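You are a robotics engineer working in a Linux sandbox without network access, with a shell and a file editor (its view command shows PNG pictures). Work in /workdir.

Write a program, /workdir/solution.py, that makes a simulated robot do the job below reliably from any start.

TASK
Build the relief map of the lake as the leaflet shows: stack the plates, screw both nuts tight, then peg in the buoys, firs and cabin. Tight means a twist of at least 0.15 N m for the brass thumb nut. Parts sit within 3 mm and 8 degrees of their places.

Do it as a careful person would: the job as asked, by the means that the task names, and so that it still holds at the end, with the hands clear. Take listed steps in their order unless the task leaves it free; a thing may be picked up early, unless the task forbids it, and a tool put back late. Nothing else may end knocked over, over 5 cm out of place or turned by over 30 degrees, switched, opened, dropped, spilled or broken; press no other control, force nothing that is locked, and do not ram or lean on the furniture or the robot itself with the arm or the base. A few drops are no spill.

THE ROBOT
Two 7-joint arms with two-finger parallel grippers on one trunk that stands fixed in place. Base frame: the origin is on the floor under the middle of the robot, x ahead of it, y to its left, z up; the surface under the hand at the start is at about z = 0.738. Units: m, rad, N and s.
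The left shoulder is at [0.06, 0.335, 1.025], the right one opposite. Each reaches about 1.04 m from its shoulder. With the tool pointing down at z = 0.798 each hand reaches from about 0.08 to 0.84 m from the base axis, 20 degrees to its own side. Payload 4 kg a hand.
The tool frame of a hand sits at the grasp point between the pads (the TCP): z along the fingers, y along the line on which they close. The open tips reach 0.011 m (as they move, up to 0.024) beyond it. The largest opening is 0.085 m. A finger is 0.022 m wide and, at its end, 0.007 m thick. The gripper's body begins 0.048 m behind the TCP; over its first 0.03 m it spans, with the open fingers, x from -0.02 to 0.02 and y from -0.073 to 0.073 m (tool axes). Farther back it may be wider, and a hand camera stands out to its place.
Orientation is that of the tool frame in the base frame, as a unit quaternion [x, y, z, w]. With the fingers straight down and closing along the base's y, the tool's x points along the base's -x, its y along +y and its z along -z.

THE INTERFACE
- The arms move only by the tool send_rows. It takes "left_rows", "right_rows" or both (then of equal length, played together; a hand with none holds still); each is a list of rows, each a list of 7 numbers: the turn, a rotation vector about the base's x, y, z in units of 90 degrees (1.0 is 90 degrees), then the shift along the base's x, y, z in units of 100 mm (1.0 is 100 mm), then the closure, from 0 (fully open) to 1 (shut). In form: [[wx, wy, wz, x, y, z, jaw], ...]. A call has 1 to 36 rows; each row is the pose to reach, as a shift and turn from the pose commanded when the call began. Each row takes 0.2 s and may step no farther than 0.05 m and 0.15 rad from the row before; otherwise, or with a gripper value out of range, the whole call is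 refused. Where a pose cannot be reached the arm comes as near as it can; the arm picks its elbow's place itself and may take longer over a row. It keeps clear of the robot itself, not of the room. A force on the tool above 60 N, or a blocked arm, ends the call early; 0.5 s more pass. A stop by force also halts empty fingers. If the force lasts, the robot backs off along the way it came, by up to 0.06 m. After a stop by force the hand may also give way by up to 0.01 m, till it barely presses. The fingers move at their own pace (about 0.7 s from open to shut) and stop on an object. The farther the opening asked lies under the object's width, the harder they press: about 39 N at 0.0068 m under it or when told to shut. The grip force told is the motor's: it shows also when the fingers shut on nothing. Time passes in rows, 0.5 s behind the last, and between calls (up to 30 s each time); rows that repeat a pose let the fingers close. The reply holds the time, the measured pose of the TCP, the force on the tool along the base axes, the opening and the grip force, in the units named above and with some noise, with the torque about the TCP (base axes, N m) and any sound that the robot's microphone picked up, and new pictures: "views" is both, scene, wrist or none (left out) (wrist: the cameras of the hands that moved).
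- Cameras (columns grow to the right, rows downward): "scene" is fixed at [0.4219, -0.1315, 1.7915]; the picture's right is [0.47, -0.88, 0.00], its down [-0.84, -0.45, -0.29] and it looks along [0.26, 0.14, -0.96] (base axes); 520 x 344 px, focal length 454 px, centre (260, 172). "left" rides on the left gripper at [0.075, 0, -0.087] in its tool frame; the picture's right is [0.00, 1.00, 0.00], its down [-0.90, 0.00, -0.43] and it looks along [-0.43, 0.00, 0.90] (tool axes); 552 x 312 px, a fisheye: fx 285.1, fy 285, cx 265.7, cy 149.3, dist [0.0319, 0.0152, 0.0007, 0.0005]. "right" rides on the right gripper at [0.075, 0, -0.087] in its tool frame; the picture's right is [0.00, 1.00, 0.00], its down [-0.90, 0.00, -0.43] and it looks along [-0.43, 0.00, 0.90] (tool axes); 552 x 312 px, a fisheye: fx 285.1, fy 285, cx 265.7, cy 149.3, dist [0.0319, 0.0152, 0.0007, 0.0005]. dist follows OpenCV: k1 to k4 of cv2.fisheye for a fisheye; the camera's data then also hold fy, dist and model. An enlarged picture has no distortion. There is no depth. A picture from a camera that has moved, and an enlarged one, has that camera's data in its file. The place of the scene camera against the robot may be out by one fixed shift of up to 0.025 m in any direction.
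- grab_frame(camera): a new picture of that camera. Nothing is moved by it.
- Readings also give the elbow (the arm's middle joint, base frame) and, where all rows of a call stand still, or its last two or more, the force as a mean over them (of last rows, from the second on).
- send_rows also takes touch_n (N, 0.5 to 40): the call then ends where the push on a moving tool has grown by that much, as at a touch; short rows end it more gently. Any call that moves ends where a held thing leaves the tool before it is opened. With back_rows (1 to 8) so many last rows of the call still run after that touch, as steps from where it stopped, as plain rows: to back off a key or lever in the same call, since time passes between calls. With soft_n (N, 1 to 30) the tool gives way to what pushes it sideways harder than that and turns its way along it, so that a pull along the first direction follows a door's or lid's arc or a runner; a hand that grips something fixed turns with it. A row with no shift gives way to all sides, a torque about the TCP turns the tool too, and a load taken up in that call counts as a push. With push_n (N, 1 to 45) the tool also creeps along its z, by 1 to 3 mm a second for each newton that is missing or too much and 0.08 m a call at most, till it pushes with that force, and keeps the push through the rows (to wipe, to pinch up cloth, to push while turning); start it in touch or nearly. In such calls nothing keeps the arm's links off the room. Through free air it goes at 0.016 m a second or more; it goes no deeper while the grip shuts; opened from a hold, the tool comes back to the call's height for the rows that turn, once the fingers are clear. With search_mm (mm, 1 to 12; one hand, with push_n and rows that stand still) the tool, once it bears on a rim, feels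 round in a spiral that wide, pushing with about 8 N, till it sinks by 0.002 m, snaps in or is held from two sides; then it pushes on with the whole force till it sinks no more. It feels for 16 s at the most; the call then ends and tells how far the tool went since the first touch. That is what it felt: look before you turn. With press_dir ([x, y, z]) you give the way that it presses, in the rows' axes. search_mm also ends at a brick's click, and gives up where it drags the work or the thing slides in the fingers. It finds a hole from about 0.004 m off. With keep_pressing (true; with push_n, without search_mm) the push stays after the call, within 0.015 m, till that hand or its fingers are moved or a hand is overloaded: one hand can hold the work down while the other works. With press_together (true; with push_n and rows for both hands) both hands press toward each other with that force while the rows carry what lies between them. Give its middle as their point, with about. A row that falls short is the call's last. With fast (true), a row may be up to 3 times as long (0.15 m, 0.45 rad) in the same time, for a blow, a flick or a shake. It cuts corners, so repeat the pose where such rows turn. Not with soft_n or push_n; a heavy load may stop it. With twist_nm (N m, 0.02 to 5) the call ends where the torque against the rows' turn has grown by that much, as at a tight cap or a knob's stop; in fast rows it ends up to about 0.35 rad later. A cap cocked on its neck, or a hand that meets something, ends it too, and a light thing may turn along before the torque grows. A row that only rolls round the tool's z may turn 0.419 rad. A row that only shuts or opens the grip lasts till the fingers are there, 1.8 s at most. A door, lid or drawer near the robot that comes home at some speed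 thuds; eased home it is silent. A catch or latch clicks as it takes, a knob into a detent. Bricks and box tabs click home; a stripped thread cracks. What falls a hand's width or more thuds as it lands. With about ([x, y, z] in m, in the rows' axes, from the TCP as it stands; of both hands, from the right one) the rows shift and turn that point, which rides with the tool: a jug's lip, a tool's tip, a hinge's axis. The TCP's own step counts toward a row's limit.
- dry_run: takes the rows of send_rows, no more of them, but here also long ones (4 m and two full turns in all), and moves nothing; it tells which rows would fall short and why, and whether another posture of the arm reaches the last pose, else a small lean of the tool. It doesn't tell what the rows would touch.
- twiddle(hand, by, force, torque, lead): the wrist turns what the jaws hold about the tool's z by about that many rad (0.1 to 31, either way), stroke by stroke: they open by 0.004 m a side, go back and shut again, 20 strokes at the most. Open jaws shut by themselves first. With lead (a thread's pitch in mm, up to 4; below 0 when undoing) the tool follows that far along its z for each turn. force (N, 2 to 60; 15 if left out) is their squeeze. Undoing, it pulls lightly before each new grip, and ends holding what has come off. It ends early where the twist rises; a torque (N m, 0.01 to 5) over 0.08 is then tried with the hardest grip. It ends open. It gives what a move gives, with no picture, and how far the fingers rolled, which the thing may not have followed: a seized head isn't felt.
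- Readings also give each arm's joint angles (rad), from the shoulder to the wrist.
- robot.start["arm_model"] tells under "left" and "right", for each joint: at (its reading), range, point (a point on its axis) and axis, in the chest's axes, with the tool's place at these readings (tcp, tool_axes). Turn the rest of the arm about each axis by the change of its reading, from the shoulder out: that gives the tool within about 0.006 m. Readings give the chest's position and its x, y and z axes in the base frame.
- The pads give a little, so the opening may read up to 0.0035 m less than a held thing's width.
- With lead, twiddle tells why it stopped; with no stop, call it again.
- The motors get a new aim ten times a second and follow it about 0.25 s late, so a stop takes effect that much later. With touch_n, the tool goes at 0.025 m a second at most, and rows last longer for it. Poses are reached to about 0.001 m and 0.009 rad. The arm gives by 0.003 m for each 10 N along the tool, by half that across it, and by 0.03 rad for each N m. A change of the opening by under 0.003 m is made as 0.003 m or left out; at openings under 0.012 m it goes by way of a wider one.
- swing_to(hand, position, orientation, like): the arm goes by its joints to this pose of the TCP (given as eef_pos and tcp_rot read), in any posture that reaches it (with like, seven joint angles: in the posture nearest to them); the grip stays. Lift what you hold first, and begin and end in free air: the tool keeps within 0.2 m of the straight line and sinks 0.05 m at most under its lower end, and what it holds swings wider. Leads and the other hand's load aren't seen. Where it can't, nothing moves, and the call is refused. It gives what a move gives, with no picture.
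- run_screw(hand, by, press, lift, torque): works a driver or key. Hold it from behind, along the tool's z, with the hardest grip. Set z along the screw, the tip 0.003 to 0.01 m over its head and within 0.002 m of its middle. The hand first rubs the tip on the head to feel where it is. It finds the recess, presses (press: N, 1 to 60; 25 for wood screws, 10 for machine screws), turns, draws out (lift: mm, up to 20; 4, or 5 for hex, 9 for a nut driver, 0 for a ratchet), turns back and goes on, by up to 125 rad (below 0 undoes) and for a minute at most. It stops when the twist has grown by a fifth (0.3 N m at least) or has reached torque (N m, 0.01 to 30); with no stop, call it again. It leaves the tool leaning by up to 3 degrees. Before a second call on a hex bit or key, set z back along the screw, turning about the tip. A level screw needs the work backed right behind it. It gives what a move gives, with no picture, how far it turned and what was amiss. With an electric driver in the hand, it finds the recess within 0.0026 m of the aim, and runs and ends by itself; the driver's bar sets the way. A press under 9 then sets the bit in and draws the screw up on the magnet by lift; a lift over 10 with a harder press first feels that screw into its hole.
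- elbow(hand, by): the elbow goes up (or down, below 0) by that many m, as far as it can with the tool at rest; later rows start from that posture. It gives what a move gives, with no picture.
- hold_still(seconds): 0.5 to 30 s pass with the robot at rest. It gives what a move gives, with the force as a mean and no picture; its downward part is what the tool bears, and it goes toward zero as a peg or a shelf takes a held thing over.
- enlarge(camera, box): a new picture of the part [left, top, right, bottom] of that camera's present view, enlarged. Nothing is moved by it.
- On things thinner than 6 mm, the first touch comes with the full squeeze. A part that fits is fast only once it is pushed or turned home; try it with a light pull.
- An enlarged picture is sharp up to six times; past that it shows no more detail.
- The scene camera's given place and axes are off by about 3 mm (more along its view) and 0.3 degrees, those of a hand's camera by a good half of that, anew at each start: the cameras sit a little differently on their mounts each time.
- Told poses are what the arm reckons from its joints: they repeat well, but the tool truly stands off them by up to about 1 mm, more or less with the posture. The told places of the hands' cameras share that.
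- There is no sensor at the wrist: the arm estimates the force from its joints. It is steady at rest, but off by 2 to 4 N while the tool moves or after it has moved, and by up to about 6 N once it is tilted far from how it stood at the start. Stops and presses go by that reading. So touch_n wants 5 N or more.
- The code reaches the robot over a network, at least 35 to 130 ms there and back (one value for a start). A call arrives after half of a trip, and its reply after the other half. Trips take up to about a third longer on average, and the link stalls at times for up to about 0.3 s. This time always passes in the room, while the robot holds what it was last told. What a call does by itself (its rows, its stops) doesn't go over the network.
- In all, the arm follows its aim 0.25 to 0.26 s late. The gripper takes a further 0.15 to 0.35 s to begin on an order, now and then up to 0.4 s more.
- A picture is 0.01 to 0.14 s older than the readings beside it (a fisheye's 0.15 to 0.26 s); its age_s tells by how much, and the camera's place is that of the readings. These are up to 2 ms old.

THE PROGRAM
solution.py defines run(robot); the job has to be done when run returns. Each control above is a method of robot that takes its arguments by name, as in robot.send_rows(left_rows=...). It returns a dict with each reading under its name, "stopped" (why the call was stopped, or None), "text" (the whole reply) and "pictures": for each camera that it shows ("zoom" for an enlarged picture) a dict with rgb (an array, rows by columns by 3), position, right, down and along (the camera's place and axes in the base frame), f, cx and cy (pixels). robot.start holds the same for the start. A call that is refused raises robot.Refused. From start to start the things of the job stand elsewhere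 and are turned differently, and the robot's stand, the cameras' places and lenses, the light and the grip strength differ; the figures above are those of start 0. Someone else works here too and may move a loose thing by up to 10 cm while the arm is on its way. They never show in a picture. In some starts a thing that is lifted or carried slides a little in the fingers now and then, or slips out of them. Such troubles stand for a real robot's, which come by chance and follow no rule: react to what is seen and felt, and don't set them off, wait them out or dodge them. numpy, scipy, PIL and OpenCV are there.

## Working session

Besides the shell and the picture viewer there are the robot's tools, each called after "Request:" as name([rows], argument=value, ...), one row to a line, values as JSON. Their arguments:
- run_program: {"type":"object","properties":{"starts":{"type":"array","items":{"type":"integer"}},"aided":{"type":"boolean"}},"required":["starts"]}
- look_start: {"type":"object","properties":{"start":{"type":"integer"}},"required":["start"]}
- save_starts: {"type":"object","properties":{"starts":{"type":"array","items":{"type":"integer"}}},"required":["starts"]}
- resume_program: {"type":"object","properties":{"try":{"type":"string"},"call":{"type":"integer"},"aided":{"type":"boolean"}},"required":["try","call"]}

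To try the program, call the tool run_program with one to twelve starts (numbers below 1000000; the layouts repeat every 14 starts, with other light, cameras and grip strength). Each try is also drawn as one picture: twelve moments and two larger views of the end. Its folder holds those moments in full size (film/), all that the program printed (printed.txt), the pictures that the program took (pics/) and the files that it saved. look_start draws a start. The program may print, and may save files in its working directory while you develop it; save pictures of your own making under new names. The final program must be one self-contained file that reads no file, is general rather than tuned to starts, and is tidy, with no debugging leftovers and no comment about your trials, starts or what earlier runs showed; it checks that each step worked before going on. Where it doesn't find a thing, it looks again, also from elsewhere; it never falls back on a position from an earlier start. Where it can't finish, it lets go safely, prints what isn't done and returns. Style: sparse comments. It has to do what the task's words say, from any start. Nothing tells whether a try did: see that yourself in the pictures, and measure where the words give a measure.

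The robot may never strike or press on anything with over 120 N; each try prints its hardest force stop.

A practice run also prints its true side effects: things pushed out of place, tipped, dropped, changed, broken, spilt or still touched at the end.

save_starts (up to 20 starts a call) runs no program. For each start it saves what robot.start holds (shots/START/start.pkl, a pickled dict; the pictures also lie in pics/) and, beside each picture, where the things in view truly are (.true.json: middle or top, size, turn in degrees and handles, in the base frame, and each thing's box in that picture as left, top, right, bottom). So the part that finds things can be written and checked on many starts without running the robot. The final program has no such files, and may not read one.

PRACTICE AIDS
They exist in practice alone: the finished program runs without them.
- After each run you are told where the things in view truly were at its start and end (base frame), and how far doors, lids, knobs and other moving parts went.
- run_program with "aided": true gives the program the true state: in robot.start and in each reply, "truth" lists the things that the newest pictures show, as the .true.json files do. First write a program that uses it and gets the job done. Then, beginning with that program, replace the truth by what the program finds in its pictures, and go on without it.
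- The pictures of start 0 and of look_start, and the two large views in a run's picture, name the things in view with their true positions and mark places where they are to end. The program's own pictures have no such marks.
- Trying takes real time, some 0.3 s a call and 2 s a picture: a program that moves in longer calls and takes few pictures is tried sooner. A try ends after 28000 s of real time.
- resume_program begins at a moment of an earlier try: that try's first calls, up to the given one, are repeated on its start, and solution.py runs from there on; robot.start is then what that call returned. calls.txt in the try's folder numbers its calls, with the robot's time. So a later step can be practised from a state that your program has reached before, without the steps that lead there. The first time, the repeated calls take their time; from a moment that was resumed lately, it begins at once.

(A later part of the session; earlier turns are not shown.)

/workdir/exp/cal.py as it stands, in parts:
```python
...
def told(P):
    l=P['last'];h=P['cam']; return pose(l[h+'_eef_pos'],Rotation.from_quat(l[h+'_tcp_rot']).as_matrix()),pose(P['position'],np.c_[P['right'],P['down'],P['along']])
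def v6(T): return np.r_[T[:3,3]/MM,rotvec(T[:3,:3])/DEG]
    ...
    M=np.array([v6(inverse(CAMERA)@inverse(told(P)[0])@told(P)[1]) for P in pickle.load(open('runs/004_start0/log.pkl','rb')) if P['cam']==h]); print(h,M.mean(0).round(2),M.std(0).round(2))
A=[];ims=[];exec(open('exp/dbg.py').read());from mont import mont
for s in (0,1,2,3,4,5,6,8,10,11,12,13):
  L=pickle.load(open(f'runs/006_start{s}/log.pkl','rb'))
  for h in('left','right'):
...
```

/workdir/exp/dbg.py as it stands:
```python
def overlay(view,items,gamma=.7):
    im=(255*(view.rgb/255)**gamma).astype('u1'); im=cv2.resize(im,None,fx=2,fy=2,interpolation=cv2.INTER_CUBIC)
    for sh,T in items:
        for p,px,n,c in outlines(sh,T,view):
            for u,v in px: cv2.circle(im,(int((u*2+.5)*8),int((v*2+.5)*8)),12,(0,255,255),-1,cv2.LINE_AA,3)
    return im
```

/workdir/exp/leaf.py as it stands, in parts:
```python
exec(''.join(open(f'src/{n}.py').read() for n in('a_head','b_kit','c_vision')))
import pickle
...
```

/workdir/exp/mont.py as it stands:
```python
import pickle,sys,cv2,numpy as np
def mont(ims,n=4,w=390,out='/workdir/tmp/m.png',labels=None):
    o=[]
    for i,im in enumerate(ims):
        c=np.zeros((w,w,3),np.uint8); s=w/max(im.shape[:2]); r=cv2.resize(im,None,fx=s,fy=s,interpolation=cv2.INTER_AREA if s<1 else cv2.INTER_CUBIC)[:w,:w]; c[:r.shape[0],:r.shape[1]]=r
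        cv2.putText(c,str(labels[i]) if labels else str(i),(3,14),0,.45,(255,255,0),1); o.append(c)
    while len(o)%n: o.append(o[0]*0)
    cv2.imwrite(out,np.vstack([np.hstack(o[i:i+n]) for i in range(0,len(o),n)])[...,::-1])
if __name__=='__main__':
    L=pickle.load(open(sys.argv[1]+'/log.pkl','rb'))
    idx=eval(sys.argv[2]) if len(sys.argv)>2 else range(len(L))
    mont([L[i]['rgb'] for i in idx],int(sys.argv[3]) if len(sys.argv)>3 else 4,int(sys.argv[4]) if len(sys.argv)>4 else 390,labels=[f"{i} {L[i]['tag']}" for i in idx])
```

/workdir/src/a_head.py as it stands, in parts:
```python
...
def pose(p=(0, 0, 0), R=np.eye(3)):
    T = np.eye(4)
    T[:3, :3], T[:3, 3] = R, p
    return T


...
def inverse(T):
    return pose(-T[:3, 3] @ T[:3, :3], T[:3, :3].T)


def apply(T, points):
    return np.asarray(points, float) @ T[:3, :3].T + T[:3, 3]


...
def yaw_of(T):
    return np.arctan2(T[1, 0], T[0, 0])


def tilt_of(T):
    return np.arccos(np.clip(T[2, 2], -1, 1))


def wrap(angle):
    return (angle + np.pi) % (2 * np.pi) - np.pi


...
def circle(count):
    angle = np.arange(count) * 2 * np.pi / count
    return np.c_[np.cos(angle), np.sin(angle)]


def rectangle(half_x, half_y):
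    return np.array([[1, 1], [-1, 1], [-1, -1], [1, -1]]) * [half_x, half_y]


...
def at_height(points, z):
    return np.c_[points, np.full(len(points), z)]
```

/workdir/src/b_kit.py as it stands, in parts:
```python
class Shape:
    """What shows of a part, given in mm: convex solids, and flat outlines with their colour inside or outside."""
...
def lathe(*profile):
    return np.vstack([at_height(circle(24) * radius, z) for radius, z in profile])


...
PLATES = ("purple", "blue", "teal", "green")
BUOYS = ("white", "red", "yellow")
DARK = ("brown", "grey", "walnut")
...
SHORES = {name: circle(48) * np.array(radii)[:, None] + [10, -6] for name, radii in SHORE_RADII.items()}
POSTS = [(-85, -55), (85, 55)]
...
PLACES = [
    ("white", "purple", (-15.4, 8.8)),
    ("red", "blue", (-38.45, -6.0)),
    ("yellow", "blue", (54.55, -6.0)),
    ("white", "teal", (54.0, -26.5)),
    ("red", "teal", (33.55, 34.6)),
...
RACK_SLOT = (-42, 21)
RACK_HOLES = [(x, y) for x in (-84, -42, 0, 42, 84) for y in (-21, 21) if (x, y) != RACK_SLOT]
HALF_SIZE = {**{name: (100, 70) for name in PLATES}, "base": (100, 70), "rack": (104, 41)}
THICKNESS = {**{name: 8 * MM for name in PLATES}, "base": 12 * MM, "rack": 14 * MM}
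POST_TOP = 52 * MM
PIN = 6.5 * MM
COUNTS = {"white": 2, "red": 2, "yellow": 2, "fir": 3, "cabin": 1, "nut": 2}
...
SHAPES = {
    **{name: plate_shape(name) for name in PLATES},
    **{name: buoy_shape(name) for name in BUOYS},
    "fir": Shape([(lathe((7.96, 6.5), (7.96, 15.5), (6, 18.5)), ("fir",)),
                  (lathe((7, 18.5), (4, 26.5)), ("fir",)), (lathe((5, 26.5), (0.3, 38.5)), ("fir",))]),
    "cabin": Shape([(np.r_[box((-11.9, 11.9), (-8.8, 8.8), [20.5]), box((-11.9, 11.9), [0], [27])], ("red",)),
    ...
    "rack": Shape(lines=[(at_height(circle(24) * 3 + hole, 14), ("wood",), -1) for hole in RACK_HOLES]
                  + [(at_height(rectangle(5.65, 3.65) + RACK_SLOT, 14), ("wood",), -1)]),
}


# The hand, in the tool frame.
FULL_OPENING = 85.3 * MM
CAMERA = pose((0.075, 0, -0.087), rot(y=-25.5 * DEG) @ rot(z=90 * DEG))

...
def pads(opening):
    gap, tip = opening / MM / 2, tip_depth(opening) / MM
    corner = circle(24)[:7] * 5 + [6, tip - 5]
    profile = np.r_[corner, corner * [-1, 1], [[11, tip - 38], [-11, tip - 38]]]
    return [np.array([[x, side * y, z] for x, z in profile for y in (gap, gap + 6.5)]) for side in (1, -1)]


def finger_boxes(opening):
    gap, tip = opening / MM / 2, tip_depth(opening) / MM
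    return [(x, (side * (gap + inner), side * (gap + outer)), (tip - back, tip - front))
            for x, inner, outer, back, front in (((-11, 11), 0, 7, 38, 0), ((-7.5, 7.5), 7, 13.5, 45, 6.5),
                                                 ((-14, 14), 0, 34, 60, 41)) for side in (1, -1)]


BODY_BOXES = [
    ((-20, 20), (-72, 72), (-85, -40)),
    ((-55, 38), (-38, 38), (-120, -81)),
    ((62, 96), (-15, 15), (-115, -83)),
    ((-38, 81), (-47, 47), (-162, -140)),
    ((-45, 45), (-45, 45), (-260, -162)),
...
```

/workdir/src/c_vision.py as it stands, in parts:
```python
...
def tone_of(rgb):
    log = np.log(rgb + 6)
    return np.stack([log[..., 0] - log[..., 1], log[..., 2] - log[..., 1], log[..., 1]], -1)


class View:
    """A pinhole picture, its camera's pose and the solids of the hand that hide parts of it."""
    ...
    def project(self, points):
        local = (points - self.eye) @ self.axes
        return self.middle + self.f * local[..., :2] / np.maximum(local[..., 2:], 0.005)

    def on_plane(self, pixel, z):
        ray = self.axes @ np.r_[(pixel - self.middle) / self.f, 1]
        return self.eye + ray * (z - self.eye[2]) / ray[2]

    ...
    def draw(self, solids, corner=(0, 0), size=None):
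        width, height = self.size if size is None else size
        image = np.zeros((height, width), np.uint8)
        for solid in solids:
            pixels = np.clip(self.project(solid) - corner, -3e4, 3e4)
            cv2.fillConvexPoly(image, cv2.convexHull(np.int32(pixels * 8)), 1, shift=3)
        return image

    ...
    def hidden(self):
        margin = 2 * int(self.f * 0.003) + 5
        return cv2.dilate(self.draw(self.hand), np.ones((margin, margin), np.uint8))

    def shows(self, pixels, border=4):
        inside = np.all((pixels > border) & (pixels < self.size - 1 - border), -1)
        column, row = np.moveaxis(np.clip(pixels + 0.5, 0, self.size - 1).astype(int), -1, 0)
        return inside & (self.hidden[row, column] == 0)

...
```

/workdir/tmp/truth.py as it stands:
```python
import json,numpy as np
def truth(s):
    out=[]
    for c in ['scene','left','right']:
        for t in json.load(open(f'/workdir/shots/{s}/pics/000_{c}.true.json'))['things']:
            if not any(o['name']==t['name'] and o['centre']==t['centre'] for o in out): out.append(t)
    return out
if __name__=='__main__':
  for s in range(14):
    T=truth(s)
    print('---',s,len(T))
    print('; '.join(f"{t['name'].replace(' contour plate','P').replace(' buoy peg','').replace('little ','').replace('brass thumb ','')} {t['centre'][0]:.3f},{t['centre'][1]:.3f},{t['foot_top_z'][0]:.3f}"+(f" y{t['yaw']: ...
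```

View /workdir/tmp/m.png

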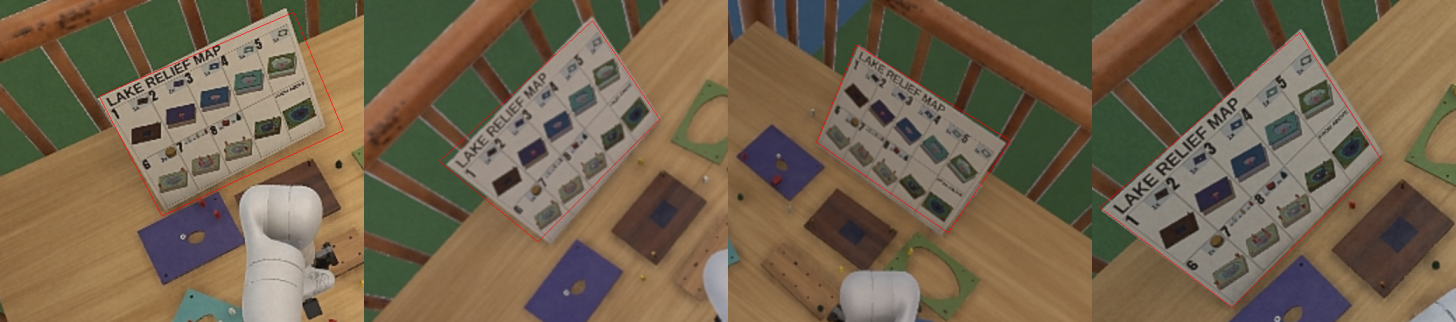

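```bash
cd /workdir; python3 - <<'E'
s=open('src/b_kit.py').read()
s=s.replace('''RACK_SLOT, 14), ("wood",), -1)]),
''','''RACK_SLOT, 14), ("wood",), -1)]),
    "leaflet": Shape(lines=[(np.array([[-210, 0, 0], [210, 0, 0], [210, 148, 257], [-210, 148, 257]]),
                             ("white", "grey"), 1)]),
''')
s=s.replace('''

# The hand, in the tool frame.''','''FEET = {**{name: lathe((1.7, 0), (2.5, 0.8)) * MM for name in BUOYS + ("fir",)},
        "cabin": box((-5, 5), (-3, 3), [0]) * MM, "nut": np.zeros((1, 3))}
# How a part can come to rest: turns about its x and y, in degrees.
RESTS = {**{name: [(0, 0), (0, 90)] for name in BUOYS}, "fir": [(0, 0), (0, 90), (0, 105)],
         "cabin": [(0, 0), (86, 0), (0, 86), (144, 0)], "nut": [(0, 0), (0, 90)]}


# The hand, in the tool frame.''')
open('src/b_kit.py','w').write(s)
E
cat > src/d_world.py <<'E'
class Grid:
    """Square cells over the table; rows run along the base's y and columns along its x."""

    corner = np.array([0.0, -0.9])

    def __init__(self, cell):
        self.cell = cell
        self.shape = (round(1.8 / cell), round(1.3 / cell))

    def points(self, z):
        rows, columns = np.indices(self.shape, np.float32) * self.cell
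        return np.dstack([columns + self.corner[0], rows + self.corner[1], np.full(self.shape, z)])

    def cells(self, points):
        return np.int32((points[..., :2] - self.corner) / self.cell + 0.5)

    def read(self, image, points):
        cells = np.clip(self.cells(points), 0, np.array(self.shape[::-1]) - 1)
        return image[cells[..., 1], cells[..., 0]]

    def raise_to(self, image, polygons, top, normal=UP):
        """Raises the polygon, less its holes, to the plane through top."""
        polygons = [np.clip(self.cells(points), 0, np.array(self.shape[::-1]) - 1) for points in polygons]
        low, high = polygons[0].min(0), polygons[0].max(0) + 1
        patch = image[low[1]:high[1], low[0]:high[0]]
        inside = cv2.fillPoly(np.zeros(patch.shape, np.uint8), [np.int32(cells - low) for cells in polygons], 1)
        rows, columns = np.nonzero(inside)
        offsets = (np.c_[columns, rows] + low) * self.cell + self.corner - top[:2]
        patch[rows, columns] = np.maximum(patch[rows, columns], top[2] - offsets @ normal[:2] / normal[2])

    def mosaic(self, views, images, z):
        """The mean of the images, laid on the level z."""
        points = self.points(z)
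        total, count = np.zeros((2, *self.shape), np.float32)
        for view, image in zip(views, images):
            pixels, seen = np.float32(view.project(points)), np.float32(1 - view.hidden)
            total += cv2.remap(cv2.blur(image * seen, (3, 3)), pixels, None, cv2.INTER_LINEAR)
            count += cv2.remap(seen, pixels, None, cv2.INTER_LINEAR)
        return total / np.maximum(count, 1)


def disc(radius):
    return cv2.getStructuringElement(cv2.MORPH_ELLIPSE, (2 * round(radius) + 1,) * 2)


def board_evidence(name, view):
    if name == "rack":
        light = np.log(cv2.GaussianBlur(view.rgb[..., 0], (0, 0), 1) + 6)
        dots = cv2.morphologyEx(light, cv2.MORPH_BLACKHAT, np.ones((17, 17))) > 0.5
        return np.float32(dots & (cv2.blur(view.mask(("wood",)), (21, 21)) > 0.5))
    return view.mask({"base": ("walnut", "patch"), "leaflet": ("white", "grey")}.get(name, (name,)))


def board_template(name):
    """Where the evidence for a board should and should not be, in mm about the middle of the picture."""
    half = 240 if name == "leaflet" else 140
    image = np.zeros((2 * half + 1, 2 * half + 1), np.float32)
    if name == "rack":
        areas = [(circle(12) * 3.5 + hole, 1) for hole in RACK_HOLES + [RACK_SLOT]]
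    elif name == "leaflet":
        areas = [(rectangle(230, 20), -1), (rectangle(210, 10) + [0, 10], 1)]
    else:
        areas = [(rectangle(112, 82), -2), (rectangle(100, 70), 1)] + ([(SHORES[name], -1)] if name in PLATES else [])
    for polygon, value in areas:
        cv2.fillPoly(image, [np.int32(polygon + half)], value)
    return cv2.GaussianBlur(image, (0, 0), 1.5) / np.sum(image > 0)


class Part:
    """A peg, the cabin or a nut."""

    def __init__(self, kind, T, score=1.0):
        self.kind, self.pose, self.score = kind, T, score

    @property
    def centre(self):
        return apply(self.pose, SHAPES[self.kind].centre)

    @property
    def upright(self):
        return tilt_of(self.pose) < 25 * DEG

    def solids(self, colour=None):
        return [apply(self.pose, points) for points, colours in SHAPES[self.kind].solids
                if colour is None or colours == colour]


def colour_of(kind):
    return SHAPES[kind].solids[0][1]


def resting(kind, R, xy, level):
    """The pose of a part turned by R that rests on the level with its middle over xy."""
    shape = SHAPES[kind]
    lowest = (np.r_[shape.points, FEET[kind]] @ R[2]).min()
    return pose(np.r_[xy[:2] - (R @ shape.centre)[:2], level - lowest], R)


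def overlap(part, views, masks):
    """Intersection over union between a part's expected picture and the pixels of its colour near it."""
    common = either = 0.0
    for view, mask in zip(views, masks):
        pixel, scale = view.project(part.centre), view.scale(part.centre)
        if view.shows(pixel):
            low, high = np.int32(np.clip(pixel + np.c_[[-0.026, 0.026]] * scale, 0, view.size))
            window = np.s_[low[1]:high[1], low[0]:high[0]]
            drawn = view.draw(part.solids(colour_of(part.kind)), low, high - low) & (1 - view.hidden[window])
            seen = mask[window] & cv2.dilate(drawn, np.ones((int(0.008 * scale) | 1,) * 2, np.uint8))
            common += np.count_nonzero(drawn & seen) / scale ** 2
            either += np.count_nonzero(drawn | seen) / scale ** 2
    return common / max(either, 1e-9)


class World:
    """Where things are believed to be."""

    grid = Grid(1 * MM)

    def __init__(self, table):
        self.table = table
        self.boards = {}
        self.stack = ["base"]
        self.loose, self.fixed = [], []

    def search_board(self, name, views):
        """Finds a board anywhere in the views; gives its pose or None."""
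        grid = Grid(2 * MM if name == "rack" else 4 * MM)
        evidence = grid.mosaic(views, [board_evidence(name, view) for view in views],
                               self.table + THICKNESS.get(name, 0))
        template, shrink = board_template(name), MM / grid.cell
        half = len(template) // 2
        side = 2 * round(half * shrink) + 1
        guesses = []
        for degrees in range(-130, -50, 2) if name == "leaflet" else range(0, 360 if name in PLATES else 180, 3):
            warp = cv2.getRotationMatrix2D((half, half), -degrees, shrink)
            warp[:, 2] += side // 2 - half
            scores = cv2.filter2D(evidence, -1, cv2.warpAffine(template, warp, (side, side)))
            _, score, _, cell = cv2.minMaxLoc(scores)
            guesses.append((score, cell, degrees))
        _, cell, degrees = max(guesses)
        place = np.r_[grid.corner + np.array(cell) * grid.cell, self.table]
        near = [view for view in views if view.shows(view.project(place), -120)]
        lift, tilt = (0.02, 10 * DEG) if name in PLATES else (0.001, 0.1 * DEG)
        spread = [0.02, 0.02, lift, tilt, tilt, 10 * DEG]
        fits = [fit(SHAPES[name], pose(place, rot(z=(degrees + flip) * DEG)), near,
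                    4 * MM if name == "rack" else 12 * MM, spread) for flip in ((0,) if name == "leaflet" else (0, 180))]
        T, quality = max(fits, key=lambda result: result[1])
        return T if quality > (0.15 if name in ("leaflet", "rack") else 0.4) else None

    def set_board(self, name, T):
        """Notes a new pose; what is stacked with the board or stands on it goes along."""
        if name in self.boards:
            old = self.boards[name]
            change = T @ inverse(old)
            if name in self.stack:
                for other in self.stack:
                    self.boards[other] = change @ self.boards[other]
                for part in self.fixed:
                    part.pose = change @ part.pose
        self.boards[name] = T

    def levels(self, point, radius=0.0):
        """The heights on which something could stand at the point and round it."""
        points = point + at_height(np.r_[[[0, 0]], circle(8) * radius], 0)
        heights = np.full(len(points), self.table)
        for name, T in self.boards.items():
            if name == "leaflet":
                continue
            local = apply(inverse(T), points)[:, :2] / MM
            on = np.all(abs(local) < HALF_SIZE[name], 1)
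            top = np.full(len(points), apply(T, np.r_[local[0] * MM, THICKNESS[name]])[2])
            holes = [place for _, plate, place in PLACES if plate == name]
            for hole in RACK_HOLES + [RACK_SLOT] if name == "rack" else holes:
                top[0] -= PIN * (np.linalg.norm(local[0] - hole) < 2 + radius / MM)
            if name in PLATES:
                on &= [cv2.pointPolygonTest(np.float32(SHORES[name]), tuple(xy), False) < 0 for xy in local]
            heights = np.where(on, np.maximum(heights, top), heights)
        return heights

    def explain(self, kinds, pixel, view, views, masks):
        """The part that best explains a spot of colour in one view."""
        top = self.levels(view.on_plane(pixel, self.table + 0.035), 0.02).max()
        heights = [self.levels(view.on_plane(pixel, z + 0.015), 0.008) for z in (self.table, top)]
        choices = []
        for kind in kinds:
            for level, (about_x, about_y) in itertools.product(np.unique(np.round(heights, 3)), RESTS[kind]):
                turns = range(0, 360, 15) if about_x or about_y else range(0, 180, 15) if kind == "cabin" else [0]
                parts = []
                for degrees in turns:
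                    R = rot(z=degrees * DEG) @ rot(about_x * DEG, about_y * DEG)
                    part = Part(kind, resting(kind, R, view.on_plane(pixel, level + 0.012), level))
                    corner = np.int32(pixel - 0.03 * view.scale(part.centre))
                    drawn = cv2.moments(view.draw(part.solids(colour_of(kind)), corner, 2 * np.int32(pixel - corner)))
                    middle = corner + np.array([drawn["m10"], drawn["m01"]]) / max(drawn["m00"], 1)
                    part.pose[:3, 3] += view.on_plane(pixel, level + 0.012) - view.on_plane(middle, level + 0.012)
                    if abs(self.levels(part.centre, 0.004) - level).min() > 0.002:
                        break
                    parts.append(part)
                parts.sort(key=lambda part: -overlap(part, [view], [masks[views.index(view)]]))
                choices += parts[:2]
        choices.sort(key=lambda part: -overlap(part, views, masks))
        for part in choices[:4]:
            part.pose, _ = fit(SHAPES[part.kind], part.pose, views, 2.5 * MM,
                               [0.002, 0.002, 0.0002, 0.1 * DEG, 0.1 * DEG, 8 * DEG])
            part.score = overlap(part, views, masks)
        return max(choices[:4], key=lambda part: part.score, default=None)

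    def detect(self, colour, views):
        """All loose parts of a colour that the views show."""
        kinds = [kind for kind in COUNTS if colour_of(kind) == colour]
        known = [solid for part in self.fixed for solid in part.solids(colour)]
        if "leaflet" in self.boards:
            known.append(apply(self.boards["leaflet"], SHAPES["leaflet"].points))
        scales = [view.scale(view.on_plane(view.size / 2, self.table)) for view in views]
        masks = [np.uint8(view.mask(colour)) & (1 - view.hidden) & (1 - cv2.dilate(view.draw(known), disc(0.003 * scale)))
                 for view, scale in zip(views, scales)]
        unexplained = [mask.copy() for mask in masks]
        parts = []
        for _ in range(24):
            spots = []
            for index, (view, scale) in enumerate(zip(views, scales)):
                solid = cv2.morphologyEx(unexplained[index], cv2.MORPH_OPEN, disc(0.003 * scale))
                count, labels, stats, middles = cv2.connectedComponentsWithStats(solid)
                for label in range(1, count):
                    area = stats[label, cv2.CC_STAT_AREA] / (scale * MM) ** 2
                    if 50 < area < 1500:
                        whole = view.shows(middles[label] + circle(8) * 0.012 * scale).all()
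                        spots.append((area + 1500 * whole, index, middles[label], labels == label))
            if not spots:
                break
            _, index, pixel, spot = max(spots, key=lambda item: item[0])
            place = views[index].on_plane(pixel, self.table + 0.02)
            near = [i for i, view in enumerate(views) if i == index or view.shows(view.project(place), 15)]
            part = self.explain(kinds, pixel, views[index], [views[i] for i in near], [masks[i] for i in near])
            if part and part.score > 0.45 and all(np.linalg.norm(part.centre - other.centre) > 0.01 for other in parts):
                parts.append(part)
                for view, scale, mask in zip(views, scales, unexplained):
                    mask &= 1 - cv2.dilate(view.draw(part.solids()), disc(0.002 * scale))
            else:
                unexplained[index][spot] = 0
        return sorted(parts, key=lambda part: -part.score)

    def missing(self, kind):
        return COUNTS[kind] - sum(part.kind == kind for part in self.loose + self.fixed)

    def update(self, views):
        """Finds everything anew; gives the names of what was not found."""
        lost = []
        for name in [name for name in PLATES if name not in self.stack] + [self.stack[-1], "rack", "leaflet"]:
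            T, quality = None, 0
            if name in self.boards:
                T, quality = fit(SHAPES[name], self.boards[name], views, 4 * MM, [0.003] * 3 + [1 * DEG] * 3)
            if quality < (0.15 if name == "rack" else 0.6):
                T = self.search_board(name, views)
            if T is None:
                lost.append(name)
                continue
            self.set_board(name, T)
            if len(self.stack) == 1 and name in PLATES:
                self.table = np.median([self.boards[plate][2, 3] for plate in PLATES if plate in self.boards])
        self.loose = []
        for colour in dict.fromkeys(colour_of(kind) for kind in COUNTS if self.missing(kind)):
            for part in self.detect(colour, views):
                if self.missing(part.kind):
                    self.loose.append(part)
        return lost + [kind for kind in COUNTS if self.missing(kind)]

    def heights(self, without=()):
        """The height of whatever is uppermost, cell by cell."""
        image = np.full(self.grid.shape, self.table, np.float32)
        for name, T in self.boards.items():
            if name == "leaflet":
                self.grid.raise_to(image, [apply(T, SHAPES[name].points)], T[:3, 3], T[:3, :3] @ [0, -257, 148])
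                back = apply(T, at_height(rectangle(210, 70) + [0, 218], 257) * MM)
                self.grid.raise_to(image, [back], back[0])
            elif name not in without:
                edges = [rectangle(*HALF_SIZE[name])] + ([SHORES[name]] if name in PLATES else [])
                edges = [apply(T, at_height(edge * MM, THICKNESS[name])) for edge in edges]
                self.grid.raise_to(image, edges, edges[0][0], T[:3, 2])
        solids = [apply(self.boards["base"], at_height((circle(12) * 3 + post) * MM, POST_TOP)) for post in POSTS]
        for part in self.loose + self.fixed:
            if part not in without:
                solids += part.solids() + [apply(part.pose, np.r_[FEET[part.kind], FEET[part.kind] + PIN * UP])]
        for solid in solids:
            hull = solid[cv2.convexHull(np.float32(solid[:, :2]), returnPoints=False)[:, 0]]
            self.grid.raise_to(image, [hull], solid[np.argmax(solid[:, 2])])
        return image


E
cat > exp/tw.py <<'E'
import pickle,time,sys
for n in('a_head','b_kit','c_vision','d_world'): exec(compile(open(f'src/{n}.py').read(),f'src/{n}.py','exec'))
exec(open('exp/dbg.py').read())
sys.path.insert(0,'tmp')
from truth import truth
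from mont import mont
np.set_printoptions(suppress=True,linewidth=200)
def load(s):
    L=pickle.load(open(f'runs/006_start{s}/log.pkl','rb')); V=[]
    for h in('left','right'):
        Ps={P['tag']:P for P in L if P['cam']==h}; P=Ps['open']
        bal=tone_of(np.median(P['rgb'][230:330,170:380].reshape(-1,3),0))-TABLE_TONE; w=FULL_OPENING
        sh=Shape([(p,DARK+('patch',)) for p in pads(w)]); M=CAMERA
        for r in (5,1.5): M=inverse(fit(sh,pose(),[View(P,M,bal,[box(*b)*MM for b in finger_boxes(w)[2:]+BODY_BOXES[:1]])],r*MM,[3*MM]*3+[.05*DEG]*3)[0])@M
        for P in L:
            if P['cam']==h and P['tag']=='survey':
                l=P['last']; T=pose(l[h+'_eef_pos'],np.c_[P['right'],P['down'],P['along']]@CAMERA[:3,:3].T); C=pose(apply(T,M[:3,3]),np.c_[P['right'],P['down'],P['along']])
                V.append(View(P,C,bal,[apply(T,box(*b)*MM) for b in finger_boxes(w)]))
    return V
for s in eval(sys.argv[1]):
    V=load(s); W=World(.738); t0=time.time(); lost=W.update(V); out=[]
    for t in truth(s):
        k=t['name'].replace('little ','').replace('brass thumb ','').split()[0]; c=np.array(t['centre'])
        if 'plate' in t['name']:
            if k in W.boards: out.append(f"{k} {np.linalg.norm(apply(W.boards[k],[0,0,.004])-c)/MM:.1f}/{wrap(yaw_of(W.boards[k])-t['yaw']*DEG)/DEG:.0f}")
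        elif k!='peg':
            H={'fir':38.5,'cabin':27,'nut':14}.get(k,34.5)*MM/2
            ps=[p for p in W.loose if p.kind==k]
            if ps: p=min(ps,key=lambda p:np.linalg.norm(p.centre-c)); out.append(f"{k} {np.linalg.norm(apply(p.pose,[0,0,H])-c)/MM:.1f} s{p.score:.2f}"+(f" TILT {tilt_of(p.pose)/DEG:.0f}/{t['tilt']}" if t['tilt'] or not p.upright else ''))
    print(s,lost,f'{time.time()-t0:.0f}s',round(W.table,4),'; '.join(out),[(n,W.boards[n][:3,3].round(3).tolist(),round(yaw_of(W.boards[n])/DEG)) for n in('base','rack','leaflet') if n in W.boards])
mont([overlay(v,[(SHAPES[n],T) for n,T in W.boards.items()]+[(SHAPES[p.kind],p.pose) for p in W.loose]) for v in V],4,390)
E
python3 exp/tw.py "[0,1,2,3,4,5,6,8,10,11,12,13]"
```

```text
0 ['yellow'] 7s 0.7384 purple 1.4/-0; blue 1.9/-0; teal 1.4/0; green 1.6/0; red 1.0 s0.86; red 1.3 s0.85; yellow 163.6 s0.50; yellow 1.4 s0.50; white 0.6 s0.95; white 1.5 s0.88 TILT 90/90; fir 1.2 s0.82; fir 1.5 s0.71; fir 0.6 s0.72; cabin 3.9 s0.96 TILT 144/0; nut 1.0 s0.90; nut 1.0 s0.89 [('base', [0.741, 0.019, 0.74], -89), ('rack', [0.548, 0.031, 0.738], -104), ('leaflet', [0.87, 0.078, 0.738], -92)]
1 ['red', 'yellow'] 7s 0.7428 purple 3.3/-0; blue 1.0/-0; teal 1.5/-0; green 0.9/0; red 376.9 s0.82 TILT 90/0; red 1.3 s0.82 TILT 90/90; yellow 558.2 s0.74 TILT 0/90; yellow 0.4 s0.74; white 1.8 s0.93 TILT 90/90; white 1.5 s0.85; fir 2.3 s0.71; fir 2.0 s0.69; fir 2.6 s0.70; cabin 1.7 s0.93; nut 1.5 s0.92; nut 1.9 s0.91 [('base', [0.724, 0.117, 0.742], -92), ('rack', [0.523, 0.125, 0.741], -113), ('leaflet', [0.864, 0.209, 0.743], -91)]
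2 [] 7s 0.7444 purple 0.5/0; blue 3.0/1; teal 0.2/1; green 3.4/0; red 0.9 s0.92; red 2.1 s0.78; yellow 3.5 s0.77; yellow 0.3 s0.68; white 1.1 s0.95; white 304.7 s0.95; fir 2.6 s0.70 TILT 90/90; fir 18.1 s0.54 TILT 90/0; fir 0.7 s0.70; cabin 0.7 s0.95; nut 1.8 s0.90; nut 1.7 s0.92 [('base', [0.728, 0.108, 0.746], -89), ('rack', [0.545, 0.158, 0.744], 86), ('leaflet', [0.869, 0.128, 0.744], -91)]
3 ['red', 'yellow'] 7s 0.7385 purple 0.4/-0; blue 1.2/0; teal 1.0/-0; green 0.9/0; red 7.0 s0.83; red 181.1 s0.83; yellow 1.5 s0.65; yellow 149.0 s0.65; white 1.0 s0.93; white 0.3 s0.92; fir 1.3 s0.69; fir 1.5 s0.73; fir 1.4 s0.73; cabin 1.5 s0.88; nut 1.1 s0.90; nut 1.1 s0.90 [('base', [0.749, 0.039, 0.741], -93), ('rack', [0.585, 0.047, 0.739], -93), ('leaflet', [0.888, -0.033, 0.741], -94)]
4 [] 6s 0.7343 purple 1.4/-0; blue 1.2/-0; teal 1.4/-0; green 2.0/0; red 2.0 s0.95; red 1.6 s0.86; yellow 7.9 s0.65; yellow 1.5 s0.67; white 1.4 s0.91; white 1.2 s0.94; fir 8.2 s0.83; fir 1.7 s0.68; fir 1.7 s0.67; cabin 2.3 s0.93 TILT 144/0; nut 2.0 s0.91; nut 1.1 s0.93 [('base', [0.728, 0.216, 0.737], -85), ('rack', [0.563, 0.202, 0.734], -85), ('leaflet', [0.847, 0.271, 0.735], -82)]
5 ['red'] 7s 0.7355 purple 3.5/-0; blue 0.4/-0; teal 2.5/0; green 2.3/0; yellow 0.7 s0.50; yellow 8.0 s0.84; white 2.1 s0.82; white 7.9 s0.95; fir 1.6 s0.76; fir 0.6 s0.77; fir 3.5 s0.80; cabin 3.3 s0.93; nut 1.7 s0.91; nut 1.1 s0.91 [('base', [0.715, 0.089, 0.736], -88), ('rack', [0.549, 0.085, 0.736], -88), ('leaflet', [0.859, 0.13, 0.735], -87)]
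6 [] 7s 0.7466 purple 1.6/-0; blue 0.9/0; teal 1.5/-0; green 1.3/0; red 2.1 s0.75; red 1.8 s0.68; yellow 2.1 s0.56; white 1.3 s0.93; white 2.4 s0.92; fir 13.4 s0.78 TILT 105/0; fir 2.2 s0.73 TILT 90/105; fir 1.3 s0.71; cabin 2.1 s0.92; nut 1.3 s0.91; nut 1.1 s0.90 [('base', [0.714, 0.129, 0.747], -88), ('rack', [0.548, 0.123, 0.745], -88), ('leaflet', [0.878, 0.096, 0.747], -87)]
8 ['red'] 7s 0.7434 purple 1.0/0; blue 1.2/1; teal 0.9/0; green 1.1/1; red 0.7 s0.91; red 164.3 s0.91; yellow 8.1 s0.62; yellow 1.1 s0.75; white 0.8 s0.94; white 1.3 s0.91; fir 2.0 s0.76; fir 1.0 s0.80; fir 0.8 s0.67; cabin 1.4 s0.89; nut 1.6 s0.93; nut 1.0 s0.95 [('base', [0.722, 0.035, 0.745], -92), ('rack', [0.556, 0.042, 0.744], 87), ('leaflet', [0.864, -0.028, 0.744], -95)]
10 ['yellow'] 7s 0.7466 purple 1.8/0; blue 0.8/-0; teal 1.4/0; green 1.5/0; red 1.3 s0.89; red 1.7 s0.80; yellow 1.9 s0.55; yellow 69.9 s0.55; white 1.4 s0.93; white 2.2 s0.97; fir 7.1 s0.80; fir 1.4 s0.72; fir 3.0 s0.70; cabin 1.0 s0.65 TILT 86/86; nut 1.6 s0.84; nut 1.2 s0.81 [('base', [0.747, 0.032, 0.747], -92), ('rack', [0.583, 0.036, 0.748], -92), ('leaflet', [0.895, 0.037, 0.745], -90)]
11 ['red'] 7s 0.735 purple 2.2/-0; blue 1.2/-0; teal 1.0/-0; green 1.7/-0; red 243.9 s0.79 TILT 0/90; red 1.5 s0.79; yellow 1.4 s0.69; yellow 1.4 s0.49; white 1.7 s0.95; white 0.7 s0.90; fir 2.5 s0.76; fir 2.2 s0.66 TILT 90/105; fir 1.6 s0.71; cabin 1.0 s0.90; nut 1.7 s0.92; nut 1.2 s0.90 [('base', [0.74, 0.025, 0.737], -89), ('rack', [0.574, 0.024, 0.736], -89), ('leaflet', [0.893, 0.018, 0.738], -85)]
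12 ['red'] 7s 0.7503 purple 1.3/0; blue 1.2/0; teal 0.7/-0; green 1.1/-0; red 1.2 s0.69; red 151.5 s0.69; yellow 1.5 s0.60; yellow 7.0 s0.65; white 2.4 s0.69; white 1.5 s0.93; fir 7.7 s0.83; fir 0.8 s0.70; fir 0.4 s0.69; cabin 2.0 s0.98; nut 0.5 s0.88; nut 0.8 s0.83 [('base', [0.721, 0.167, 0.753], -89), ('rack', [0.556, 0.162, 0.751], -89), ('leaflet', [0.868, 0.168, 0.75], -86)]
13 [] 6s 0.7486 purple 2.6/-0; blue 2.6/0; teal 1.5/0; green 1.8/0; red 1.3 s0.66; red 3.1 s0.75; yellow 3.6 s0.75; yellow 2.3 s0.65; white 2.0 s0.95; white 2.7 s0.96; fir 6.8 s0.85; fir 2.0 s0.71; fir 6.8 s0.85; cabin 1.8 s0.83; nut 2.0 s0.91; nut 1.3 s0.89 [('base', [0.727, 0.035, 0.75], -89), ('rack', [0.561, 0.03, 0.747], -89), ('leaflet', [0.893, 0.043, 0.749], -89)]
```

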